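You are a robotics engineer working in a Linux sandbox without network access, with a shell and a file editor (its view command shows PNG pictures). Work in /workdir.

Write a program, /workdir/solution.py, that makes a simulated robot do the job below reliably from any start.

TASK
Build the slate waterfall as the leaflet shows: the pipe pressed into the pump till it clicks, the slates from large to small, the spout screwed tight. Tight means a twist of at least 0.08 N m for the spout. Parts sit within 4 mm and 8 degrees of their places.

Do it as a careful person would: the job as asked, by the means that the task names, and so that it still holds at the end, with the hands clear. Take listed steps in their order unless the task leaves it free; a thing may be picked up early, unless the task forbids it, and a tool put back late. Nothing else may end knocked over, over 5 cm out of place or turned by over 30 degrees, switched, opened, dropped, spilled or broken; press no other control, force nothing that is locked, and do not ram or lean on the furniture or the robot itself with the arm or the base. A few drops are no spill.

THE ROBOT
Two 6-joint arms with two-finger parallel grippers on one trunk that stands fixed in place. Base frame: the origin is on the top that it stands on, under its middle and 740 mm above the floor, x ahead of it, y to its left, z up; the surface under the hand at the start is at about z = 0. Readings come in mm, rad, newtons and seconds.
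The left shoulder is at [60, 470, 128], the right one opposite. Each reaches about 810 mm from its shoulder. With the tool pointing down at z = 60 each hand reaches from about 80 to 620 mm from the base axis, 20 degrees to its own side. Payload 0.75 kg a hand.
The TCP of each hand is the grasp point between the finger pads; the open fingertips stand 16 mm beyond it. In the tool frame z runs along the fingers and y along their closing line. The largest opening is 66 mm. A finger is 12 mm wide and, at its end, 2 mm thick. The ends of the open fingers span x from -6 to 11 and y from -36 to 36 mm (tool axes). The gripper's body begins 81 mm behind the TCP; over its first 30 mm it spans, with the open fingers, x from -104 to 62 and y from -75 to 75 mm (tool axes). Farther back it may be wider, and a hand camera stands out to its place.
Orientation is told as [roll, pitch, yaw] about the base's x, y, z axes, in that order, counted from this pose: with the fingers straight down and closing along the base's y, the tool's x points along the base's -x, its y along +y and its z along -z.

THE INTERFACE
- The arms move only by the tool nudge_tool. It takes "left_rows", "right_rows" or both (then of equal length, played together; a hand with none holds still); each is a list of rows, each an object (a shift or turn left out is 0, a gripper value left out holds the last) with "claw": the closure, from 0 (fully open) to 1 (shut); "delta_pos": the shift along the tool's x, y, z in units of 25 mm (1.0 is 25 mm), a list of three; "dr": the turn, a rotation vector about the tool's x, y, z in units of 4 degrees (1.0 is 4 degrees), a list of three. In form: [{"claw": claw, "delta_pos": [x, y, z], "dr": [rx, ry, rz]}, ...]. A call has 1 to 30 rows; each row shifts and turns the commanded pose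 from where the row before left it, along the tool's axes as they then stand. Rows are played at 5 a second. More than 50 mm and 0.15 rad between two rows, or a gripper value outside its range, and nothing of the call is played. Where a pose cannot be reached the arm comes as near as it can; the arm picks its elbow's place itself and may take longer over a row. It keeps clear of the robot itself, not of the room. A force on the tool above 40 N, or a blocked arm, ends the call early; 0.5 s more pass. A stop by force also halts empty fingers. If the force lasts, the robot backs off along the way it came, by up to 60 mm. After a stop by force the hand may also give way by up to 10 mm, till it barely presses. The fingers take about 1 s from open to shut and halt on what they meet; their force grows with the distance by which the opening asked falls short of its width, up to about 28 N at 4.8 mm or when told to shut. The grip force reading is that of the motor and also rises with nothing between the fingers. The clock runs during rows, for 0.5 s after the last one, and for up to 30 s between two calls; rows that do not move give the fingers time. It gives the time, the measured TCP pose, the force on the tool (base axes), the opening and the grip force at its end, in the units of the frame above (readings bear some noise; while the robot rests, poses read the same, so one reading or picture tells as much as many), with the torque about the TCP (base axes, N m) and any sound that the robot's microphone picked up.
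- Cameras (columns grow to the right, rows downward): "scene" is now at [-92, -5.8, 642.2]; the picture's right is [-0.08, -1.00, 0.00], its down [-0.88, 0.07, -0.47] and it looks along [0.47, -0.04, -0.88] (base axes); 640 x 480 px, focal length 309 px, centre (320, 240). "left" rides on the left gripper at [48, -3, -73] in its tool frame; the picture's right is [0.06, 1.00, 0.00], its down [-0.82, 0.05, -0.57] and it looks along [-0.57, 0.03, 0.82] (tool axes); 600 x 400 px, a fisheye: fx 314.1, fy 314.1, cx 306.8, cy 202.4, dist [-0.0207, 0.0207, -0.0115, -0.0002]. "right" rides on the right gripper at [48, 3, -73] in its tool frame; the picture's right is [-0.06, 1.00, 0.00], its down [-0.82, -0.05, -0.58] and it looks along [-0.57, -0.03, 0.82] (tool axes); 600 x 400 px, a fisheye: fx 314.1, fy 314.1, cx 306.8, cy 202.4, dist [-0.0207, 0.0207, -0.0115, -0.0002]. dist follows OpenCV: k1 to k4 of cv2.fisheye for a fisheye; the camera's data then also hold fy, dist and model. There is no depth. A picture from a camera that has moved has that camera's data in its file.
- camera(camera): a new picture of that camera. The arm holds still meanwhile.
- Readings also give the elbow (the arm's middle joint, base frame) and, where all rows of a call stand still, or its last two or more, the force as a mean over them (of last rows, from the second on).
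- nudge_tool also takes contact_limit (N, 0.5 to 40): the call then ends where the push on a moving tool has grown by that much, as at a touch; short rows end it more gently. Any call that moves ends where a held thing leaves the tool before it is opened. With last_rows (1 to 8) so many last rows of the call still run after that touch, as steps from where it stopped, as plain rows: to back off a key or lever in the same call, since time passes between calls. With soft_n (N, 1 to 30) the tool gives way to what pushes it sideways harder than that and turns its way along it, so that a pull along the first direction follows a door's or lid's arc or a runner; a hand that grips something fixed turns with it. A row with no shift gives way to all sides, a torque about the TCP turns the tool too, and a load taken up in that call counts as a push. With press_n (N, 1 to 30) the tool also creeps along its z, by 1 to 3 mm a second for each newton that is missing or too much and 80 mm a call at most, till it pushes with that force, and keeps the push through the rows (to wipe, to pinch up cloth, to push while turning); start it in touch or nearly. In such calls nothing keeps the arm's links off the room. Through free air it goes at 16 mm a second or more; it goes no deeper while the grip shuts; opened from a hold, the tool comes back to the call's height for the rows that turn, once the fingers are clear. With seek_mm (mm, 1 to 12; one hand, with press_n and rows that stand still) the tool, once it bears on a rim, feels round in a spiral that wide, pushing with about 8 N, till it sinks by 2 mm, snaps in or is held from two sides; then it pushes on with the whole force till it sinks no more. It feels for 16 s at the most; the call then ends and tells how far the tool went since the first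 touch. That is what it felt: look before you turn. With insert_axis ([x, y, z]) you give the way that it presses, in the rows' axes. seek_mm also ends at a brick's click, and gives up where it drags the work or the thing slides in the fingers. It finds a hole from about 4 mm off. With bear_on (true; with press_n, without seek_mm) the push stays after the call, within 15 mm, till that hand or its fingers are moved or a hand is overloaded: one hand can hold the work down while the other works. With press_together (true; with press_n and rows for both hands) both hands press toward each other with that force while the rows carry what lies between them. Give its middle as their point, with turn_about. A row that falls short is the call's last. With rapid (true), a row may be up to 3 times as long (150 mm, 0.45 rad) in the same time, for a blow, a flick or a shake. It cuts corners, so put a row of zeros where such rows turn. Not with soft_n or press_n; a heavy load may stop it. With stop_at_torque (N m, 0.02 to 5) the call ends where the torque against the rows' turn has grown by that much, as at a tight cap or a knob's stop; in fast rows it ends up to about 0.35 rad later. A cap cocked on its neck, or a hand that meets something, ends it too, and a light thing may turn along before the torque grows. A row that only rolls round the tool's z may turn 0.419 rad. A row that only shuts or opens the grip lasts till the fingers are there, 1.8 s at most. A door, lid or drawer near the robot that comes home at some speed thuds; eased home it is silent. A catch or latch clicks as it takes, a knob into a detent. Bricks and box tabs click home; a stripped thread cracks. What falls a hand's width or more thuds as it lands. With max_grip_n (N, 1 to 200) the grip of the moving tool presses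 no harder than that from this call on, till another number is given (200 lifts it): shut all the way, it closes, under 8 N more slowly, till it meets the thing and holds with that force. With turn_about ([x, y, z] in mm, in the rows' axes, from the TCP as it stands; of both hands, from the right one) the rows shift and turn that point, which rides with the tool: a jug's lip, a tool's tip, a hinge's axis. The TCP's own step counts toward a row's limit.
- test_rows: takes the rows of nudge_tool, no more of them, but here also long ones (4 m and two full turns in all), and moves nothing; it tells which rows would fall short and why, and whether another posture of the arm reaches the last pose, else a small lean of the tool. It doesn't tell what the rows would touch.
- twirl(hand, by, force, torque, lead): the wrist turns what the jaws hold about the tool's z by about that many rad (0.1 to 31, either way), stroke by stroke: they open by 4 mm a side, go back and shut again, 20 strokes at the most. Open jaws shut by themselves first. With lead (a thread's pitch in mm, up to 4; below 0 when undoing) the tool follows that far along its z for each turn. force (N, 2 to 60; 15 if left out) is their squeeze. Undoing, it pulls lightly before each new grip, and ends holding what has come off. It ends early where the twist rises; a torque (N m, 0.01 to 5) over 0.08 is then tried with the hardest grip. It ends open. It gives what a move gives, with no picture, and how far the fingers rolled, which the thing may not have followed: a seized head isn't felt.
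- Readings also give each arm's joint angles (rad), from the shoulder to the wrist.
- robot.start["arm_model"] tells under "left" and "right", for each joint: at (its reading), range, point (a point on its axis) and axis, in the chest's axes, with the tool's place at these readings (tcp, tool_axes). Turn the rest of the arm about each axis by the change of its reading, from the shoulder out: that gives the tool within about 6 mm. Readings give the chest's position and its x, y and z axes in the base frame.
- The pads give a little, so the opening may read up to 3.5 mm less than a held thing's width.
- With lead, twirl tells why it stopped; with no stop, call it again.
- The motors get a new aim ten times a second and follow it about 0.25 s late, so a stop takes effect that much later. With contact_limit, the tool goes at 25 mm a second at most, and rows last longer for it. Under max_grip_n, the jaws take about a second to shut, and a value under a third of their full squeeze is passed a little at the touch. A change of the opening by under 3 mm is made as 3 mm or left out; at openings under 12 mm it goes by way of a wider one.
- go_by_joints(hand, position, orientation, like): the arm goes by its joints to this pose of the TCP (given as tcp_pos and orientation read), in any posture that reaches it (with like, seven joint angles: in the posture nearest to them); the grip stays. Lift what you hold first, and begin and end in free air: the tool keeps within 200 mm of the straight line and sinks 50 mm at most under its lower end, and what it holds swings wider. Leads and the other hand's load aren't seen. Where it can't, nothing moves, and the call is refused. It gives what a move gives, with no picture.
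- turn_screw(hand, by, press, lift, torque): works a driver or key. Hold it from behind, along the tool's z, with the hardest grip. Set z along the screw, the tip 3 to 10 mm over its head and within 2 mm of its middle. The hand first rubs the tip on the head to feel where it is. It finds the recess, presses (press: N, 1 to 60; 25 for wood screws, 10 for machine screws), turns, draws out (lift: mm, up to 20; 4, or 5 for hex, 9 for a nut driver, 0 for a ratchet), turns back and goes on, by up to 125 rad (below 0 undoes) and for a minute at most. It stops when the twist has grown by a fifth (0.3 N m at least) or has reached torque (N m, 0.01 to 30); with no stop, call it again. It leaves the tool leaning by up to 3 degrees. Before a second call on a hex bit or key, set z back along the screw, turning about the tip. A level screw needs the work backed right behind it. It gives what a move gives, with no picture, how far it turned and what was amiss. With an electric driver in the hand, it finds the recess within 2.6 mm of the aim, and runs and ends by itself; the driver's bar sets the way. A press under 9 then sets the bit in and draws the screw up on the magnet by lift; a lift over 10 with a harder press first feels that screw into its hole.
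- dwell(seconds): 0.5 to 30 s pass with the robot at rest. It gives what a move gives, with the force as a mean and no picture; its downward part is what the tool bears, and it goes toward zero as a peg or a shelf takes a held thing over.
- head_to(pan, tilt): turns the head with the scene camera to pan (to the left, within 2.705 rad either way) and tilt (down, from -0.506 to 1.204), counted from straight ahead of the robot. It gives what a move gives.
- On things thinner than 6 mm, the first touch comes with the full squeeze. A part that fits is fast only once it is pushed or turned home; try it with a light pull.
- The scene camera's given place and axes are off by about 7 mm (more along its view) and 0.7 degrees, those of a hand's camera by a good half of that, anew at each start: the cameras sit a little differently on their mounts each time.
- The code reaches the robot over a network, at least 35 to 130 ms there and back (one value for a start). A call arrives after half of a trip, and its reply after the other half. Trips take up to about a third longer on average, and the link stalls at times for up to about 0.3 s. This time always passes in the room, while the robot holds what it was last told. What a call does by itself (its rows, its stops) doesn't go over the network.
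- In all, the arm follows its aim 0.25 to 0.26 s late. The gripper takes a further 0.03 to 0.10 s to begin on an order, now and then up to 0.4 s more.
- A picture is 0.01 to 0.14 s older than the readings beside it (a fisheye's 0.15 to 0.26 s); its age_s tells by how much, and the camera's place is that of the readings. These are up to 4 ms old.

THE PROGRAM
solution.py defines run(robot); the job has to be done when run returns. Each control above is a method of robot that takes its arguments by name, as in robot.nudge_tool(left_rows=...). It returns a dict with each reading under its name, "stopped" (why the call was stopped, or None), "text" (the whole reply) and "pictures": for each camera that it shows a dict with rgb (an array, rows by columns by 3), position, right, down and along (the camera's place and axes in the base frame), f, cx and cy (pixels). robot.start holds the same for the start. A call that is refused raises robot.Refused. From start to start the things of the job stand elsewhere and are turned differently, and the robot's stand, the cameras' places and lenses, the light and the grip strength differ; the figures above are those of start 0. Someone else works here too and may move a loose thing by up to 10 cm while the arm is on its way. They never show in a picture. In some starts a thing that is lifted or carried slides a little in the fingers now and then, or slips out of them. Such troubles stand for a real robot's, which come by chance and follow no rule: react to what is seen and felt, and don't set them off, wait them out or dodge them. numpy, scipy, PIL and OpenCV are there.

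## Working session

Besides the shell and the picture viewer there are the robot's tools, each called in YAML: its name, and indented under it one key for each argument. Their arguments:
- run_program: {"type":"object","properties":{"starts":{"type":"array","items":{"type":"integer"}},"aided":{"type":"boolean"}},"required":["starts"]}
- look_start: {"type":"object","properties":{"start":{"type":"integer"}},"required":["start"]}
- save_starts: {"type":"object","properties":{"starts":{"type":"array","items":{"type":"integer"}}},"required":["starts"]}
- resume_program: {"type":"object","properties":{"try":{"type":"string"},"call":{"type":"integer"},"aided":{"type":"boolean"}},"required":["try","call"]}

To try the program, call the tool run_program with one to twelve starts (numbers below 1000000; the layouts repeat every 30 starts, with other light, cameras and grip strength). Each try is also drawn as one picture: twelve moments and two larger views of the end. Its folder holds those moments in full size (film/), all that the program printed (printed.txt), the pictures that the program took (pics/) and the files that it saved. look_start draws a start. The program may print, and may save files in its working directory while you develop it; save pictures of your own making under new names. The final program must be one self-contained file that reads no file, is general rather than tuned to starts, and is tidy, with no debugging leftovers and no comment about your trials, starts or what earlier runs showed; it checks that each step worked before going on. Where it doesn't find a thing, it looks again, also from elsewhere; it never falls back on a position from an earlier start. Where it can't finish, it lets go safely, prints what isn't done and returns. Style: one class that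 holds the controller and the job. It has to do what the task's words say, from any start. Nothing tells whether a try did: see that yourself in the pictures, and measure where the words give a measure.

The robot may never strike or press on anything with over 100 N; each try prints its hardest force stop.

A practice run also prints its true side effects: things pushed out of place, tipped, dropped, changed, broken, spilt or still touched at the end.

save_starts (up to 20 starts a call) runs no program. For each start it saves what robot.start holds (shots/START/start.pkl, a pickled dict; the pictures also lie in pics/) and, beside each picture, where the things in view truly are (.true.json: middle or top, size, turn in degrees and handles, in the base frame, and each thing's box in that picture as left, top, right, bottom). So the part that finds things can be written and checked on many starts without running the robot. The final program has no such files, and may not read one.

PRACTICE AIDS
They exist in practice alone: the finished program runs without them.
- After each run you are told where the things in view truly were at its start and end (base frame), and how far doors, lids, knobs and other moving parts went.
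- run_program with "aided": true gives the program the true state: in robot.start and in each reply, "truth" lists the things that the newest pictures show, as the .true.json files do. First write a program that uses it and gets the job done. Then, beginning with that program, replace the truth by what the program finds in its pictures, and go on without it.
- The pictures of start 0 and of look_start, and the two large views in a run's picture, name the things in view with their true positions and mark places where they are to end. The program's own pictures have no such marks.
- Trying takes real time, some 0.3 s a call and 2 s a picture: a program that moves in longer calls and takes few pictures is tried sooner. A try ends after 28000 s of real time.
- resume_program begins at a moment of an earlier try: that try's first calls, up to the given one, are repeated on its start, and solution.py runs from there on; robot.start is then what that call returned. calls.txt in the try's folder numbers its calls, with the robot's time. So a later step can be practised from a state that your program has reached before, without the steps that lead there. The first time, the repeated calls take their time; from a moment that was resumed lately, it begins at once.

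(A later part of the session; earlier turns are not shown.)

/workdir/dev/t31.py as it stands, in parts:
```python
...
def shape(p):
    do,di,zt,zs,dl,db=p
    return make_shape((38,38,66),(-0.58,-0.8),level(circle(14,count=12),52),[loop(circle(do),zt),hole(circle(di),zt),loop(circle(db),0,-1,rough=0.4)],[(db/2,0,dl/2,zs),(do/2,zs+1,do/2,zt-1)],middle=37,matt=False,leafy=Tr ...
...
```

```bash
cd /workdir; sed -n 860,1296p src/g_job.py
```

```text
    # ------------------------------------------------------------ setting down

    def regard_as(self, hand, kind):
        """Gives the held part the frame in which it is to be set down."""
        held = self.arms[hand].held
        held.pose = held.pose @ SHAPES[held.kind].lay @ inverse(SHAPES[kind].lay)
        held.grip, held.kind = rolled(held.grip, held.kind, kind), kind

    def carry(self, hand, pose):
        arm = self.arms[hand]
        if not self.travel(hand, self.joints_for(hand, pose @ inverse(arm.held.pose))):
            raise RuntimeError(f"the {hand} arm finds no way with the {arm.held.kind}")
        self.begin_steering(hand)
        return self.check_hold(hand)

    def check_guide(self, hand, view, guide):
        """Sees that the basin is still there, and corrects the pose of what the held part is to go on or into,
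        if enough of them shows past that part."""
        held = boxes_of(Record(kind=self.arms[hand].held.kind, pose=self.held_pose(hand)))
        for thing in self.basin, guide:
            shape = SHAPES[thing.kind]
            spread = [1, 1, 0.5, 0, 0, 0 if shape.round else 0.01]
            result = fit([view], shape, thing.pose, spread, (6, 4, 3, 2, 2), self.screens(thing) + held)
            if len(result.matches[0].agree) > 60 and result.support < 0.15 and thing is self.basin:
                self.lose_basin("the basin has been moved")
            if len(result.matches[0].agree) > 25 and result.support > 0.55 and thing is guide:
                guide.pose = result.pose

    def steer_held(self, hand, pose, held_up=math.inf):
        held = self.arms[hand].held
        return self.steer(hand, pose @ inverse(held.pose), held.pose[:3, 3], held_up)

    def lower(self, hand, course, heights):
        """Lowers the held part through these heights along `course`, which gives its pose at each.
        Tells whether it has come to bear on something."""
        arm, least = self.arms[hand], math.inf
        for height in heights:
            least = min(least + 0.5, arm.force[2])
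            behind = self.steer_held(hand, course(height))[2]
            if behind > max(2.2, 6 - 0.75 * (arm.force[2] - least)):
                return True
        return False

    def enter(self, hand, course, step):
        """Taps the held part lightly on its guide's opening, a little aside each time, till it sinks in."""
        ledge = step.entry
        for offset in TAP_OFFSETS[:8 if step.kind == "pipe" else None] @ turn(2, yaw_of(self.tool(hand))).T:
            for rise in (5, 2):
                self.steer_held(hand, shifted(course(ledge + rise), offset))
            for depth, needed in ((2, 0.8), (4.5, 2.2), (7, 3.5)):
                self.steer_held(hand, shifted(course(ledge - depth), offset), held_up=1.2)
                height = self.held_pose(hand)[2, 3]
                if height < max(ledge - 3.5, step.rest + 1.5):
                    return True
                if height > ledge - needed:
                    break
            if step.kind == "pipe":
                self.steer_held(hand, course(step.entry + 8))
                self.sight_foot(hand, 0.8 * (height - step.entry))
            else:
                ledge = np.clip(height, step.entry - 2.5, step.entry + 2.5)
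        return False

    def sight_foot(self, hand, excess):
        """One picture can't tell whether the pipe has slid or swung in the fingers. Once a touch has told by how
        much its foot was thought too high, a picture gives the swing."""
        held, view = self.arms[hand].held, self.picture(hand)
        tool = self.tool(hand)
        starts = [tool @ held.pose @ make_pose((0, 0, 43 - excess), turn(1, angle)) @ upright(0, 0, -43)
                  for angle in (0, 0.04, -0.04, 0.08, -0.08)]
        result = self.best_fit([view], SHAPES["held pipe"], held, starts, [0, 1, 0, 0.03, 0.05, 0])
        if result.support > 0.6:
            held.pose = inverse(tool) @ result.pose

    def insert(self, hand, step, goal):
        """Takes the held part from just over its guide down till it bears on its seat. Tells whether it got there."""
        def course(height):
            pose = shifted(goal, (height - goal[2, 3]) * UP)
            return self.on_pipe(pose) if step.guide == "pipe" else pose

        if self.lower(hand, course, step.entry + np.array([24, 18, 13, 9, 6])) or not self.enter(hand, course, step):
            return False
        heights = np.r_[np.arange(step.entry - 12, step.rest + 3, -5),
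                        np.arange(step.rest + 1, step.place[2, 3] - 12, -3)]
        borne = self.lower(hand, course, heights[heights < self.held_pose(hand)[2, 3]])
        if step.kind == "deck" and not self.seated(hand, step):
            borne = self.ease_in(hand, step, nearest_stance("deck", self.basin.pose @ step.place, goal))
        if not self.seated(hand, step):
            self.check_hold(hand, free=False)
        return borne and self.seated(hand, step) or step.kind == "pipe" and self.clicked

    def seated(self, hand, step):
        pose = self.held_pose(hand)
        return step.place[2, 3] - 3 < pose[2, 3] < step.rest + 2.5 and tilt_of(pose) < 0.06

    def ease_in(self, hand, step, goal):
        """Lifts the deck off the basin's rim and lowers it again, a bit aside and turned each time, till it is in."""
        heights = step.rest + np.arange(15, -7, -3)
        for count, offset in enumerate(TAP_OFFSETS[:12]):
            pose = goal @ upright(*offset[:2], -goal[2, 3], 0.004 * math.sqrt(count) * math.sin(1.7 * count))
            self.steer_held(hand, shifted(pose, (step.rest + 19) * UP))
            if count % 4 == 0:
                self.check_hold(hand)
            if self.lower(hand, lambda height: shifted(pose, height * UP), heights) and self.seated(hand, step):
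                return True
        return False

    def place(self, hand, step):
        """Sets the held part in its place, upright however it lay, and lets go of it."""
        arm, top = self.arms[hand], self.hover_height(step)
        self.regard_as(hand, step.kind)
        goal = self.best_place(hand, step, arm.held.grip)[1]
        view = self.carry(hand, shifted(goal, (top - goal[2, 3]) * UP))
        for attempt in range(3):
            if self.held_pose(hand)[2, 3] > step.entry + 45 or attempt:
                self.slide(hand, shifted(goal, (step.entry + 30 - goal[2, 3]) * UP) @ inverse(arm.held.pose))
                view = self.check_hold(hand)
            if arm.held.askew:
                raise RuntimeError(f"the {step.kind} lies askew in the fingers")
            self.check_guide(hand, view, self.part(step.guide))
            goal = nearest_stance(step.kind, self.goal(step), goal)
            if self.insert(hand, step, goal):
                self.built.append(Record(kind=step.kind, pose=goal, step=step))
                self.sort_hints()
                self.let_go(hand, self.built[-1], top)
                return
            self.rise(hand, step.entry + 30 - self.held_pose(hand)[2, 3])
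            self.begin_steering(hand)
        raise RuntimeError(f"the {step.kind} doesn't go into its place")

    def put_down(self, hand, pose):
        """Sets the held part on the table, or the pipe into its stand, where it becomes a loose thing."""
        def course(height):
            return shifted(pose, height * UP)

        held = self.arms[hand].held
        self.carry(hand, course(TRAVEL_HEIGHT))
        self.slide(hand, course(60 if held.kind == "pipe" else 30) @ inverse(held.pose))
        if held.kind != "pipe":
            self.lower(hand, course, [20, 12, 6, 2, -1, -4, -7])
        elif self.insert(hand, INTO_STAND, pose):
            self.stands = []
        else:
            raise RuntimeError("the pipe doesn't go back into its stand")
        there = self.held_pose(hand)
        if there[2, 3] > 12:
            raise RuntimeError(f"something is in the way of the {held.kind}")
        there = upright(*there[:2, 3], INTO_STAND.rest if held.kind == "pipe" else 0, yaw_of(there))
        self.hints.append(Record(kind=held.kind, pose=there, score=2.0))
        self.sort_hints()
        self.let_go(hand, self.hints[-1], TRAVEL_HEIGHT)

    def set_aside(self, hand):
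        """Frees a hand of what it holds."""
        held = self.arms[hand].held
        if held.kind == "pipe" and self.stands:
            return self.put_down(hand, self.stands[0].pose)
        options = [self.best_pick(hand, there, held.grip)
                   for spot in self.free_spots(held, [held.kind]) for there in spot]
        cost, pose = min(options, key=lambda option: option[0] + self.random.uniform(), default=(math.inf, None))
        if cost == math.inf:
            raise RuntimeError(f"there is no room to put the {held.kind} down")
        self.put_down(hand, pose)

    # ------------------------------------------------------------ the pipe's click and the spout's thread

    def press_home(self, pipe):
        """Takes the pipe by its stud, so that the fingertips bear on its shoulder, and pushes, harder each time,
        till it clicks."""
        top = pipe.pose[2, 3] + 60
        plan = self.plan_regrip(pipe, "stud", top)
        hand, arm = plan.hand, self.arms[plan.hand]
        self.approach(pipe, plan, top)
        self.shut(hand, plan.grip, "pipe")
        start = self.tool(hand)
        for force in PUSHES:
            rest = self.joints_for(hand, shifted(start, (self.tool(hand) - start)[2, 3] * UP))
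            if not self.clicked and rest is not None:
                give = force * thrust(hand, rest, PAD)
                firm = rest + lead(hand, rest, way_of(give)) + give
                self.play(hand, [*np.linspace(arm.aim, firm, 6)[1:], firm, firm])
        self.play(hand, list(np.linspace(arm.aim, arm.q + lead(hand, arm.q), 4)[1:]))
        self.set_opening(hand, plan.grip.width + 16)
        self.rise(hand, 60)

    def plan_stroke(self, hand, axis):
        """The cost and the tool poses, a step apart, of a stroke that turns the spout in, with the fingers
        as upright as the arm's reach allows while its elbow stays bent."""
        outward = math.atan2(*(axis - SHOULDER[hand][:2])[::-1])
        boxes, balls = self.obstacles(*self.built), hand_balls(41)
        for bend, lean, steps in itertools.product((0.75, 0.55, 0.35), STROKE_LEANS, (10, 8, 6, 5, 4)):
            height = PIPE_SHOULDER + 4.3 + 5 * math.cos(lean) + 6 * math.sin(lean)
            poses = [make_pose((*axis, height), tool_axes(outward - k * STROKE_STEP, lean))
                     @ upright(-5 * math.sin(lean), 0, -11) for k in range(-steps, steps + 1)]
            path = [self.joints_for(hand, shifted(pose, rise * UP)) for pose in poses for rise in (0, 8)]
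            if all(q is not None and q[2] > bend for q in path) and self.clearance(hand, path, boxes, balls).min() > 8:
                return 10 * (lean + 1 - bend), poses
        return math.inf, None

    def swing(self, hand, poses):
        """Takes the open fingers round the spout through these poses, a little raised."""
        self.sweep(hand, [self.joints_for(hand, shifted(pose, 5 * UP)) for pose in poses], 1.2)

    def stroke(self, hand, poses, grip=None, friction=0.0):
        """Steps through the poses with open fingers, or with the spout in the grip till it resists.
        Gives the twist at each step."""
        held_up = -math.inf if grip else math.inf
        for rise in (2, 0, 0, 0):
            if abs(self.steer(hand, shifted(poses[0], rise * UP), PAD, held_up)[2]) < 1.3 and not rise:
                break
        if grip:
            self.shut(hand, grip, "spout")
        twists = []
        for pose in poses[1:]:
            miss = self.steer(hand, pose, PAD, held_up)
            twists.append(self.arms[hand].twist - friction)
            if grip and (resists(twists) or norm(miss[:2]) > 2.5):
                break
        if grip:
            self.set_opening(hand, grip.width + 16)
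        return twists

    def tighten(self, spout):
        """Screws the spout down stroke by stroke, which also sets the pipe upright. The wrist's own friction is
        felt first, with open fingers. The spout is tight when a fresh grip meets the full twist at once."""
        top = spout.pose[2, 3] + 52
        costs = {hand: self.plan_stroke(hand, self.basin.pose[:2, 3])[0] for hand in HANDS}
        plan = self.plan_regrip(spout, "spout", top, place=lambda hand, grip: (costs[hand], None))
        hand, grip = plan.hand, plan.grip
        entry = self.approach(spout, plan, top) @ grip.pose
        aside = spout.pose[:2, 3] - self.basin.pose[:2, 3]
        poses = self.plan_stroke(hand, self.basin.pose[:2, 3] + aside / max(1, norm(aside)))[1]
        if poses is None:
            raise RuntimeError("the spout is too far away to be turned")
        middle = len(poses) // 2
        self.slide(hand, shifted(poses[middle], 5 * UP), 0.4)
        self.swing(hand, poses[middle::-1])
        twists = self.stroke(hand, poses)
        friction, self.tight = np.median(twists), False
        for _ in range(math.ceil(MOST_TURN / STROKE_STEP / len(twists))):
            self.swing(hand, poses[len(twists)::-1])
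            self.rezero(hand)
            twists = self.stroke(hand, poses, grip, friction)
            if len(twists) <= 5 and resists(twists):
                self.tight = True
                break
        self.swing(hand, [poses[k] for k in np.linspace(len(twists), middle, len(poses)).round().astype(int)])
        self.slide(hand, shifted(entry, 5 * UP), 0.4)
        self.rise(hand, 50)
        self.part("pipe").pose = self.goal(self.part("pipe").step)

    def turn_back(self, slate):
        """Takes the top slate, which lies loose under the spout, by its sides and turns it to its place."""
        top = slate.pose[2, 3] + 60
        plan = self.plan_regrip(slate, slate.kind, top)
        start = self.approach(slate, plan, top)
        self.shut(plan.hand, plan.grip, slate.kind)
        goal = nearest_stance(slate.kind, self.goal(slate.step), start)
        error = wrap(yaw_of(start) - yaw_of(goal))
        for yaw in np.linspace(error, -math.copysign(GRIP_SLACK, error), 5)[1:]:
            self.steer(plan.hand, goal @ upright(0, 0, 0, yaw) @ plan.grip.pose, PAD, -math.inf)
        self.open_round(plan.hand, self.tool(plan.hand), plan.grip, slate)
        self.rise(plan.hand, 60)

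    # ------------------------------------------------------------ the steps

    def fetch(self, step):
        """Takes the step's part in a hand that can place it, by way of a spot on the table if need be."""
        for _ in range(5):
            thing = self.find(step.kind)
            plan = self.plan_direct(thing, step)
            direct = plan is not None and plan.cost < 7
            if not direct:
                relay = self.plan_relay(thing, step)
                direct = plan is not None and (relay is None or plan.cost < relay.cost + 2)
                plan = plan if direct else relay
            plan = plan or step.kind in SLATES and self.plan_drag(thing)
            if not plan:
                raise RuntimeError(f"no hand can take the {step.kind} to its place")
            if direct and self.sighted_by != plan.hand:
                self.inspect(plan.hand)
            if thing.views[0].hand != plan.hand and not self.confirm(plan.hand, thing):
                continue
            plan.start = nearest_stance(thing.kind, thing.pose, plan.start)
            if not plan.grip.width:
                self.drag(thing, plan)
                continue
            self.pick(thing, plan)
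            if direct:
                return plan.hand
            self.regard_as(plan.hand, plan.kind)
            self.put_down(plan.hand, plan.end)
        raise RuntimeError(f"the {step.kind} can't be brought to a hand")

    def review(self, thing):
        """Inspects a part at the top of the work, twice if need be. Tells what is amiss with it, or None."""
        for _ in range(2):
            self.inspect(self.sighted_by or self.nearer_hand(self.basin.pose[:3, 3]))
            miss = inverse(nearest_stance(thing.kind, self.goal(thing.step), thing.pose)) @ thing.pose
            proud = thing.step.rest - thing.step.place[2, 3] if thing.kind == "spout" and not self.tight else 0
            turned = abs(yaw_of(miss)) > 0.085 and not SHAPES[thing.kind].round
            aside = norm(miss[:2, 3]) > (6 if thing.step.guide == "pipe" and not self.tight else 3.5) + 2 * proud
            if thing.seen and not aside and not turned and miss[2, 3] < proud + 3:
                return None
        return "sits off its place" if thing.seen else "isn't seen in its place"

    def complete(self, step):
        """Does what is left to do of a step."""
        if self.built[-1].step is not step:
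            self.place(self.fetch(step), step)
        thing = self.built[-1]
        fault = self.review(thing)
        if fault and thing.seen and step.kind not in ("pipe", "spout"):
            top = self.hover_height(step)
            plan = self.plan_regrip(thing, step.kind, max(top, thing.pose[2, 3] + 52),
                                    place=lambda hand, grip: self.best_place(hand, step, grip))
            self.pick(thing, plan, top)
            self.place(plan.hand, step)
            fault = self.review(self.built[-1])
        if step.kind == "pipe" and not self.clicked:
            self.press_home(thing)
            if not self.clicked:
                raise RuntimeError("the pipe hasn't clicked")
            fault = self.review(thing)
        if step.kind == "spout" and not self.tight:
            self.tighten(thing)
            fault = self.review(thing)
            self.tight &= not (fault and thing.seen)
            if not self.tight:
                raise RuntimeError(f"the spout {fault or 'is loose'}")
        if fault:
            self.remarks.append(f"the {step.kind} {fault}")

    def align(self, slate):
        """Sees whether the tightening has turned the top slate, and turns it back if so."""
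        fault = self.review(slate)
        if fault and slate.seen:
            self.turn_back(slate)
            fault = self.review(slate)
        if fault:
            raise RuntimeError(f"the {slate.kind} {fault}")

    def retreat(self, hand):
        """Draws a hand up till it is in free air; toward its shoulder too, where it can't go straight up."""
        arm = self.arms[hand]
        for _ in range(9):
            if self.clearance(hand, arm.q, self.screens() + GUARDS, self.balls(hand), CLUTTER_HEIGHT)[0] < 12:
                q = self.joints_for(hand, shifted(self.tool(hand), 30 * UP))
                self.sweep(hand, [arm.q - (0, 0.06, 0, 0, 0, 0) if q is None else q], 0.7)
        arm.aim = arm.q
        self.rezero(hand)

    def recover(self):
        """Brings the hands up into free air and frees them. A part that has left the fingers is looked for
        below them, where it may also lie on its side."""
        self.refuted, dropped = [], {}
        for hand, arm in self.arms.items():
            if arm.held and arm.opening < arm.held.width - 5:
                dropped[standing(arm.held.kind)] = self.held_pose(hand)[:3, 3] * (1, 1, 0)
                arm.held = None
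            if not arm.parked:
                if arm.held is None:
                    self.set_opening(hand, arm.opening + 12)
                self.retreat(hand)
        if self.basin_lost:
            self.survey()
        for hand, arm in self.arms.items():
            if arm.held:
                self.set_aside(hand)
                self.sighted_by = None
        for kind, point in dropped.items():
            region = np.clip(point[:2] + [[-250], [250]], *TABLE)
            self.regions.update({fallen: region for fallen in FALLEN if standing(fallen) == kind})
            self.scan(point, kind)

    def persist(self, action, *arguments):
        """Does something, and after trouble tries again, a few times."""
        self.setbacks = []
        for attempt in range(ATTEMPTS):
            try:
                if attempt:
                    self.recover()
                return action(*arguments)
            except Exception:
                self.setbacks.append(self.plan)
                if attempt == ATTEMPTS - 1:
                    raise

    def begin(self):
        """Measures the basin, and the pipe, which stands in the way of whatever is taken near it."""
        if self.basin_lost:
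            self.survey()
        self.inspect(self.nearer_hand(self.basin.pose[:3, 3]))
        self.find("pipe")

    def give_up(self, hand):
        """Lowers what can't be put down properly till it touches something, and lets go of it there."""
        arm, start = self.arms[hand], self.held_pose(hand)
            self.begin_steering(hand)
            self.lower(hand, lambda height: shifted(start, (height - start[2, 3]) * UP),
                       np.arange(start[2, 3], -10, -4))
        arm.held = None
        self.set_opening(hand, arm.opening + 16)
        self.retreat(hand)

    def withdraw(self):
        """Frees the hands and takes them to their rests."""
        self.basin_lost = False
            self.recover()
        for hand in HANDS:
            if self.arms[hand].held:
                self.give_up(hand)
            self.park(hand)

    def build(self):
        """Does the leaflet's steps in their order, takes the hands clear and tells what isn't done."""
        left = list(STEPS)
        try:
            self.persist(self.begin)
            while left:
                self.persist(self.complete, left[0])
                left.pop(0)
            self.persist(self.align, self.part(SLATES[-1]))
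        except Exception as trouble:
            self.remarks += [str(trouble), *(f"not done: {step.kind}" for step in left)]
        try:
            self.persist(self.withdraw)
        except Exception as trouble:
            self.remarks.append(f"the hands aren't clear: {trouble}")
        print("\n".join(self.remarks) or "The waterfall is built.")


def run(robot):
    Builder(robot).build()
```

```bash
cd /workdir; awk '$1>=1480 && $1<=2010' runs/075_start315/log.txt | cut -c1-220 | head -120
```

```text
1484 lower -> CONTACT 162:-0.2,0.2,0.0|2 157:0.1,0.5,-1.1|0 152:0.6,0.1,1.1|1 147:-0.6,-0.4,-0.2|1 140:0.0,0.1,0.0|1 137:0.7,-0.7,1.6|6 134:0.8,-0.9,4.5|10
1484 insert -> True rel (1.1 0.4 -0.5 y0.1 t0.3)
1501 measure -> pipe seen True #730 sup 0.83 rel (-0.2 -0.1 25.7 y-29.9 t0.1)
1501 measure -> deck seen True #745 sup 0.95 rel (0.3 -0.8 45.2 y-0.1 t0.4)
1501 measure -> small slate seen True #757 sup 0.86 rel (0.5 -0.8 139.0 y-159.4 t0.9)
1501 inspect -> left basin (387.0 257.2 0.0 y91.2 t0.0) true waterfall basin [385.0, 252.0, 28.0] y-89
1501 review -> None
1501 install ======== spacer
1518 confirm -> False right spacer (250.7 -286.1 0.0 y0.0 t0.0) 0.53 #767
1522 confirm -> False right spacer (250.7 -316.9 0.0 y0.0 t0.0) 0.51 #768
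1536 survey -> leaflets [array([527.4, 261. ]), array([ 524. , -590.7]), array([ 356.4, 1228.2])] spout(316,-205)1.88 smallest(562,-67)1.86 spacer(251,-317)0.55
1545 confirm -> False right spacer (250.7 -317.0 0.0 y0.0 t0.0) 0.55 #769
1549 confirm -> False right spacer (251.3 -287.0 0.0 y0.0 t0.0) 0.55 #770 true cottage roof [250.0, -290.0, 16.0] y-90
1553 confirm -> False right spacer (339.3 -388.5 0.0 y0.0 t0.0) 0.51 #771 true fir trunk [335.0, -395.0, 34.0] y-90
1681 TROUBLE in fetch no spacer was found
1681 recover 
1683 install ======== spacer
1694 survey -> leaflets [array([527.4, 261. ]), array([ 524. , -590.7]), array([ 356.4, 1228.2])] spout(316,-205)1.88 smallest(562,-67)1.86 spacer(251,-320)0.54
1703 confirm -> False right spacer (250.8 -319.8 0.0 y0.0 t0.0) 0.54 #772
1706 confirm -> False right spacer (251.8 -287.1 0.0 y0.0 t0.0) 0.50 #773 true cottage roof [250.0, -290.0, 16.0] y-90
1706 confirm -> None left spacer (692.9 29.6 0.0 y0.0 t0.0) 0.45 #773
1835 TROUBLE in fetch no spacer was found
1835 recover 
1837 install ======== spacer
1848 survey -> leaflets [array([527.4, 261. ]), array([ 524. , -590.7]), array([ 356.4, 1228.2])] spout(316,-205)1.88 smallest(562,-67)1.86 spacer(252,-289)0.52
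1856 confirm -> False right spacer (251.6 -288.8 0.0 y0.0 t0.0) 0.52 #774 true cottage roof [250.0, -290.0, 16.0] y-90
1860 confirm -> False right spacer (242.8 -314.3 0.0 y0.0 t0.0) 0.50 #775
1877 confirm -> True left spacer (97.1 32.5 0.0 y0.0 t0.0) 1.91 #776 true spacer [93.0, 31.0, 7.0] y-85
1877 pick spacer left lean 24 w 24 cost 4.3 from (97.1 32.5 0.0 y-165.0 t0.0) to (387.4 256.9 149.0 y-28.8 t0.0)
1906 closely spacer joint #778 0.78 alone #780 0.80  moved [-0.3 -0.3  1.1] [0. 0. 0.]
1914 steps 50:0.2,0.2,0.2|2 40:-0.0,-0.5,-0.6|2 32:-0.1,-0.6,-0.8|2 25:0.5,-0.6,0.4|2 19:-0.3,0.6,-0.7|2 14:-0.6,0.1,-0.1|1 10:-0.6,-0.2,0.8|2
1920 check_hold -> ASKEW #803 sup 0.00 moved [0. 0. 0.] [0. 0. 0.] at (97.6 32.9 98.1 y-165.2 t0.5) w22.8
1920 pick -> width 22.8
1920 place left
1931 check_hold -> #804 sup 0.79 moved [-0.   0.9  0.6] [-1. -0. -0.] at (387.7 258.5 207.6 y-28.7 t1.1) w22.8
1931 fit#805 check_guide basin sup 0.97 seen 0.33 n62 moved [ 0.8 -0.  -0. ] [0. 0. 0.]
1931 fit#806 check_guide pipe sup 0.82 seen 0.40 n43 moved [ 0.7  0.3 -0.1] [0. 0. 0.]
1935 lower -> 198:-1.0,0.0,1.2|1 192:-0.1,0.4,-1.0|2 187:-0.7,0.2,-0.7|2 183:-0.5,0.4,-0.6|2 180:0.2,-0.5,-0.0|2
1939 enter -> True after 4 steps: 179:0.5,0.5,-0.2|0 176:-0.0,-0.0,-0.1|2 172:-0.2,-0.0,-0.4|2 170:0.1,-0.3,-0.3|2
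1943 lower -> CONTACT 162:-0.4,-0.2,-1.1|1 157:0.1,-0.6,0.3|2 150:-0.9,0.0,0.1|2 147:0.6,-0.7,2.6|5 144:0.9,-1.0,5.2|10
1943 insert -> True rel (1.2 -0.5 0.2 y0.1 t0.7)
1960 measure -> pipe seen True #814 sup 0.90 rel (0.1 -0.0 25.8 y-29.9 t0.3)
1960 measure -> deck seen True #831 sup 0.96 rel (0.4 -0.7 45.0 y-0.2 t0.1)
1960 measure -> spacer seen True #832 sup 0.92 rel (-0.7 -1.1 148.8 y-120.0 t1.0)
1960 inspect -> left basin (386.8 257.1 -0.0 y91.2 t0.0) true waterfall basin [385.0, 252.0, 28.0] y-89
1960 review -> None
1960 install ======== smallest slate
1976 confirm -> True right smallest slate (560.6 -68.2 0.0 y28.6 t0.0) 1.80 #833 true smallest slate [559.0, -73.0, 5.0] y-154
1976 plan_relay -> right lean 30 w 40 cost 2.3 from (560.6 -68.2 0.0 y28.6 t0.0) to (175.0 0.0 0.0 y135.0 t0.0)
1976 pick smallest slate right lean 30 w 40 cost 2.3 from (560.6 -68.2 0.0 y28.6 t0.0) to (175.0 0.0 0.0 y135.0 t0.0)
1990 closely smallest slate joint #835 0.84 alone #836 0.82  moved [-0.6 -0.   0.6] [0.  0.  0.9]
1998 steps 49:-0.7,-0.2,-0.6|2 39:-0.2,-1.3,-1.2|2 31:-0.2,-0.2,-0.5|2 24:0.3,0.3,0.3|2 18:0.2,-0.3,0.4|2 13:-0.1,0.1,-0.3|3 9:-0.2,1.3,0.8|2
2003 REPLY nudge_tool stopped in row 9 (right hand): the held thing left the tool; the commanded pose is now the measured one []
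2003 TROUBLE in pick the right arm was stopped: stopped in row 9 (right hand): the held thing left the tool; the commanded pose is now the measured one
2003 recover 
```

```bash
cd /workdir; ls runs/075_start315/pics | sed -n '100,215p' | tr '\n' ' '; grep -n "camera" runs/075_start315/calls.txt | awk '{print $0}' | sed -n '128,190p' | cut -c1-100; cat dev/raw.py; cat src/d_find.py
```

```text
1557_left.png 1563_right.json 1563_right.png 1566_right.json 1566_right.png 1570_scene.json 1570_scene.png 1573_scene.json 1573_scene.png 1576_scene.json 1576_scene.png 1579_right.json 1579_right.png 157_left.json 157_left.png 1582_right.json 1582_right.png 1585_right.json 1585_right.png 1589_left.json 1589_left.png 1592_left.json 1592_left.png 1595_left.json 1595_left.png 1599_right.json 1599_right.png 1603_left.json 1603_left.png 1606_left.json 1606_left.png 1609_left.json 1609_left.png 160_left.json 160_left.png 1615_right.json 1615_right.png 1618_right.json 1618_right.png 1621_right.json 1621_right.png 1626_left.json 1626_left.png 1629_left.json 1629_left.png 1633_right.json 1633_right.png 1638_left.json 1638_left.png 163_left.json 163_left.png 1643_right.json 1643_right.png 1649_scene.json 1649_scene.png 1652_scene.json 1652_scene.png 1655_scene.json 1655_scene.png 1658_right.json 1658_right.png 1661_right.json 1661_right.png 1665_left.json 1665_left.png 1668_left.json 1668_left.png 1671_left.json 1671_left.png 1675_right.json 1675_right.png 1679_left.json 1679_left.png 1682_left.json 1682_left.png 1685_left.json 1685_left.png 1689_right.json 1689_right.png 1692_right.json 1692_right.png 1695_right.json 1695_right.png 169_left.json 169_left.png 1701_left.json 1701_left.png 1704_left.json 1704_left.png 1708_right.json 1708_right.png 1713_left.json 1713_left.png 1718_right.json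 1718_right.png 1724_scene.json 1724_scene.png 1727_scene.json 1727_scene.png 1730_scene.json 1730_scene.png 1733_right.json 1733_right.png 1736_right.json 1736_right.png 1741_left.json 1741_left.png 183_left.json 183_left.png 1870_left.json 1870_left.png 1883_left.json 1883_left.png 1888_left.json 1888_left.png 189_left.json 1473:1473 1470.6 s camera
1495:1495 1495.0 s camera
1498:1498 1501.0 s camera
1504:1504 1518.3 s camera
1507:1507 1522.2 s camera
1511:1511 1530.7 s camera
1514:1514 1533.5 s camera
1517:1517 1536.3 s camera
1520:1520 1545.4 s camera
1523:1523 1548.8 s camera
1526:1526 1552.8 s camera
1530:1530 1564.8 s camera
1533:1533 1571.1 s camera
1536:1536 1576.1 s camera
1540:1540 1585.1 s camera
1544:1544 1593.6 s camera
1547:1547 1598.0 s camera
1550:1550 1602.5 s camera
1555:1555 1617.5 s camera
1558:1558 1622.1 s camera
1561:1561 1625.9 s camera
1566:1566 1640.5 s camera
1569:1569 1645.5 s camera
1573:1573 1655.9 s camera
1578:1578 1669.4 s camera
1583:1583 1681.4 s camera
1589:1589 1688.7 s camera
1592:1592 1691.5 s camera
1595:1595 1694.2 s camera
1598:1598 1703.0 s camera
1601:1601 1706.5 s camera
1605:1605 1719.1 s camera
1608:1608 1725.6 s camera
1611:1611 1730.2 s camera
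1615:1615 1739.1 s camera
1619:1619 1747.7 s camera
1622:1622 1752.1 s camera
1625:1625 1756.5 s camera
1629:1629 1770.4 s camera
1632:1632 1774.8 s camera
1635:1635 1778.9 s camera
1640:1640 1794.3 s camera
1643:1643 1799.3 s camera
1647:1647 1809.8 s camera
1652:1652 1823.3 s camera
1657:1657 1835.2 s camera
1663:1663 1842.6 s camera
1666:1666 1845.3 s camera
1669:1669 1848.0 s camera
1672:1672 1856.7 s camera
1675:1675 1860.6 s camera
1680:1680 1876.8 s camera
1809:1809 1906.3 s camera
1822:1822 1920.6 s camera
1827:1827 1931.1 s camera
1847:1847 1953.6 s camera
1850:1850 1959.6 s camera
1855:1855 1976.3 s camera
1902:1902 1990.3 s camera
1919:1919 2010.8 s camera
1922:1922 2014.4 s camera
1927:1927 2022.0 s camera
1940:1940 2036.6 s camera
from ov import *
# raw.py RUN n...: whole pictures of these fits
F,I=load(sys.argv[1]); ims=[]
for a in sys.argv[2:]:
    f=F[int(a)]; v=f['views'][-1]; im=cv2.imdecode(I[v[0]],1)[:,:,::-1]
    im=np.ascontiguousarray(im[::-1,::-1]); cv2.putText(im,'%s t%d'%(a,f['t']),(4,14),0,.5,(0,255,255)); ims.append(im)
mont(ims,min(3,len(ims)),'/workdir/view/a.png')
# ---------------------------------------------------------------- finding parts on the table

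TABLE = np.array([(-20.0, -660.0), (700.0, 780.0)])
MOST_CANDIDATES = 8


def table_grid(spacing, corners=TABLE):
    steps = [np.arange(low, high, spacing) for low, high in np.transpose(corners)]
    return level(np.stack(np.meshgrid(*steps), -1).reshape(-1, 2), 0)


def beside_table(view):
    """The picture's tones less those of the bare table."""
    uv = pixels(view, table_grid(8, [(-40, -600), (650, 650)]))
    seen = sample(view.tones, uv)[sample(view.free, uv) > 0.99]
    tan = seen[(seen[:, 1] > 0.05) & (seen[:, 2] < -0.03)]
    return view.tones - np.float32(np.median(tan, 0) if len(tan) > 20 else (4.8, 0.2, -0.3))


def likeness(contrast, shape):
    """For each pixel, how well (0 to 1) it has the shape's colour."""
    best = np.zeros(contrast.shape[:2], np.float32)
    for colour in shape.colours:
        strength = float(norm(colour))
        along = contrast[..., 1:] @ colour / strength ** 2
        across = contrast[..., 1:] @ (colour[::-1] * np.float32([1, -1])) / strength
        hue = np.exp(-(across / (0.04 + 0.22 * strength * np.clip(along, 0.5, 1.5))) ** 2)
        best = np.maximum(best, np.clip(np.minimum(2 * along - 0.4, 5 - 2 * along), 0, 1) * hue)
    return best * ((contrast[..., 0] > shape.shade[0]) & (contrast[..., 0] < shape.shade[1]))


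def colour_share(view, alike, points):
    """The mean likeness over the unhidden points (the last axis but one); little in view counts against it."""
    uv = pixels(view, points)
    shown = sample(view.free, uv)
    return (sample(alike, uv) * shown).sum(-1) / np.maximum(shown.sum(-1), 0.5 * shown.shape[-1])


def slide_spread(shape):
    return [4, 4, 0, 0, 0, 0 if shape.round else 0.08]


def detect(view, kind, corners):
    """Places where a part of this kind may stand, each with a score of its colour and its edges."""
    shape, base = SHAPES[kind], upright(0, 0, 5 if kind == "pipe" else 0)
    alike = likeness(beside_table(view), shape)
    spacing = np.clip(shape.size[1] / 5, 4, 16)
    grid = table_grid(spacing, corners)
    yaws = np.radians([-8, 0, 8] if kind == "leaflet" else
                      np.arange(0, 360 / shape.symmetry, min(15, 60 * shape.size[1] / shape.size[0])))
    grid = grid[sample(cv2.dilate(blur(alike * view.free, 1), np.ones((9, 9))),
                       pixels(view, grid[:, None] + turn(2, yaws) @ shape.patch[0])).max(1) > 0.15]
    response = np.array([colour_share(view, alike, grid[:, None] + apply(upright(0, 0, 0, yaw), shape.patch)) -
                         colour_share(view, alike, grid[:, None] + apply(upright(0, 0, 0, yaw), shape.fringe)) * 0.6
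                         for yaw in yaws])
    best, found = response.max(0, initial=0), []
    while len(found) < MOST_CANDIDATES and best.max(initial=0) > 0.2:
        at = best.argmax()
        best[norm(grid - grid[at]) < max(0.6 * shape.size[1], 20)] = 0
        pose = upright(*grid[at], yaws[response[:, at].argmax()]) @ base
        found.append(locate(view, kind, pose, 6 + 1.5 * spacing, 180 if kind in FALLEN else 12, alike))
    return sorted(found, key=lambda thing: -thing.score)


def locate(view, kind, pose, reach, swivel, alike, screens=()):
    """The best fit of a part within `reach` mm and `swivel` degrees of a pose, with its score.
    Of the pipe, the stand is looked for first, and then the lean that the pipe has in it."""
    shape, backing = SHAPES[kind], 0.9 if kind in FALLEN else 1.0
    if kind == "pipe":
        stand = locate(view, "stand", upright(*pose[:2, 3]), reach + 16, 44,
                       likeness(beside_table(view), SHAPES["stand"]))
        pose, backing = upright(*stand.pose[:2, 3], 5), 0.4 + 0.6 * stand.support
        result, leaning = (fit([view], shape, start, [0.8, 0.8, 0, 0.01, 0.01, 0], screens=screens)
                           for start in (pose, search(view, shape, pose, 11, alike=alike, motion="lean")))
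        result = leaning if leaning.support > result.support + 0.1 else result
    else:
        swivel = min(swivel, 176 / shape.symmetry)
        turns = (0,) if shape.round else np.radians(np.arange(-swivel, swivel + 1, 4))
        start = search(view, shape, pose, reach, turns, alike)
        result = fit([view], shape, start, slide_spread(shape), screens=screens)
    return Record(kind=kind, pose=result.pose, support=result.support, score=backing * rate(view, kind, result, alike))


def rate(view, kind, result, alike):
    """How well (0 to 1) a fitted part agrees with the picture in edges and colour.
    From close by, clear edges are enough, since a glare may hide the colour."""
    shape = SHAPES[kind]
    colour = colour_share(view, alike, apply(result.pose, shape.patch))
    colour -= 0.5 * colour_share(view, alike, apply(result.pose, shape.fringe))
    edges = result.support * min(1, 0.5 + result.seen * 0.7) * (1.2 if shape.leafy and view.hand else 1)
    if view.hand and result.support * result.seen > 0.75:
        return edges
    return edges * np.clip((0.6 if view.hand else 0.35) + colour, 0, 1)


def pump_markings(view, pose):
    """How much speaks for (above 0) or against the pump's dark socket, and a striped side on top, at this pose."""
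    def shades(points):
        uv = pixels(view, apply(pose, points))
        return np.log(sample(view.rgb, uv).mean(-1) + 5) if sample(view.free, uv).min() > 0.99 else None

    sight, evidence = apply(inverse(pose), view.pose[:3, 3]) - 34 * UP, 0.0
    rings = shades(np.array([level(circle(diameter, count=16), 34) for diameter in (5, 9, 19, 23)]))
    if rings is not None and sight[2] > 0.25 * norm(sight):
        evidence += np.clip(2 * (rings[2:].mean() - rings[:2].mean()) - 0.22, -0.2, 0.4)
    stripes = shades(np.array([[(x, 16 * pose[2, 1], z) for x in np.linspace(-12, 12, 23)] for z in (12, 15, 18)]))
    if stripes is not None and abs(pose[2, 1]) > 0.9:
        evidence += np.clip(2 * np.abs(stripes.mean(0)[2:] - stripes.mean(0)[:-2]).mean() - 0.1, -0.1, 0.1)
    return evidence


def tell_face(views, pose, screens):
    """The pump is nearly a cube. Its edges and markings tell which face it lies on; gives that kind and its pose."""
    options = []
    for kind, yaw in itertools.product(["pump", *DETOURS], np.radians([0, 90, 180, 270])):
        shape, start, merit = SHAPES[kind], pose @ upright(0, 0, 0, yaw), 0
        for view in views:
            result = fit([view], shape, search(view, shape, start, 8, (-0.07, 0, 0.07)), [3, 3, 1.5, 0.01, 0.01, 0.05],
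                         screens=screens)
            merit += result.support + 1.5 * pump_markings(view, result.pose @ shape.lay)
        options.append((merit, kind, upright(*result.pose[:2, 3], 0, yaw_of(result.pose))))
    _, kind, pose = max(options, key=lambda option: option[0])
    return kind, fit(views, SHAPES[kind], pose, slide_spread(SHAPES[kind]), (6, 4, 3, 2, 2), screens).pose


def gather(views, kind, corners=TABLE):
    """Candidates from several views, each scored by all of the views that show its place."""
    found = [(view, hint) for view in views for hint in detect(view, kind, corners)]
    hints = []
    for _, hint in sorted(found, key=lambda pair: -pair[1].score):
        if all(apart(hint, other) > 20 for other in hints):
            scores = [max([other.score for source, other in found if source is view and apart(hint, other) <= 20],
                          default=0.2) for view in views if sample(view.free, pixels(view, hint.pose[:3, 3])) > 0.99]
            hints.append(Record(kind=kind, pose=hint.pose, score=(hint.score + np.mean(scores or [0.2])) / 2))
    return hints


def apart(thing, other):
    return norm(thing.pose[:2, 3] - other.pose[:2, 3])


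def overlap(thing, other):
    """Whether the middle of one thing lies within, or right at, the other."""
    return any((np.abs(apply(inverse(a.pose), b.pose[:3, 3])[:2]) < np.array(SHAPES[a.kind].size[:2]) / 2 + 5).all()
               for a, b in ((thing, other), (other, thing)))


def clutter(view):
    """For each pixel, how unlike (0 to 1) the bare table round it is, in the light or in a shadow."""
    contrast = beside_table(view)
    for _ in range(4):
        unlike = np.maximum(norm(contrast[..., 1:]) / 0.09 - 1, np.abs(contrast[..., 0] + 0.25) / 0.15 - 3.3)
        bare = np.dstack([view.free * (unlike < 0.5)] * 3)
        contrast = contrast - blur(contrast * bare, 20) / (blur(bare, 20) + 0.1)
    return np.clip(np.maximum(unlike, 5 * norm(edge_field(view, 1.0)) - 2.5), 0, 1) * view.free
```

```bash
cd /workdir; cat > /tmp/m.py <<'E'
import cv2,sys,numpy as np
run=sys.argv[1]
ims=[]
for n in sys.argv[2:]:
    im=cv2.imread(f'/workdir/runs/{run}/pics/{n}.png')
    im=cv2.resize(im,(600,int(im.shape[0]*600/im.shape[1])))
    c=np.zeros((450,600,3),np.uint8); c[:im.shape[0]]=im[:450]
    cv2.putText(c,n,(4,14),0,.5,(0,255,255)); ims.append(c)
while len(ims)%3: ims.append(ims[0]*0)
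cv2.imwrite('/workdir/view/a.png',np.vstack([np.hstack(ims[i:i+3]) for i in range(0,len(ims),3)]))
E
ls runs/075_start315/pics | grep png | sort -n | sed -n '1,8p'; python3 /tmp/m.py 075_start315 1573_scene 1609_left 1615_right 1626_left 1638_left 1741_left
```

```text
000_left.png
000_right.png
000_scene.png
006_scene.png
009_scene.png
012_scene.png
016_left.png
020_left.png
```

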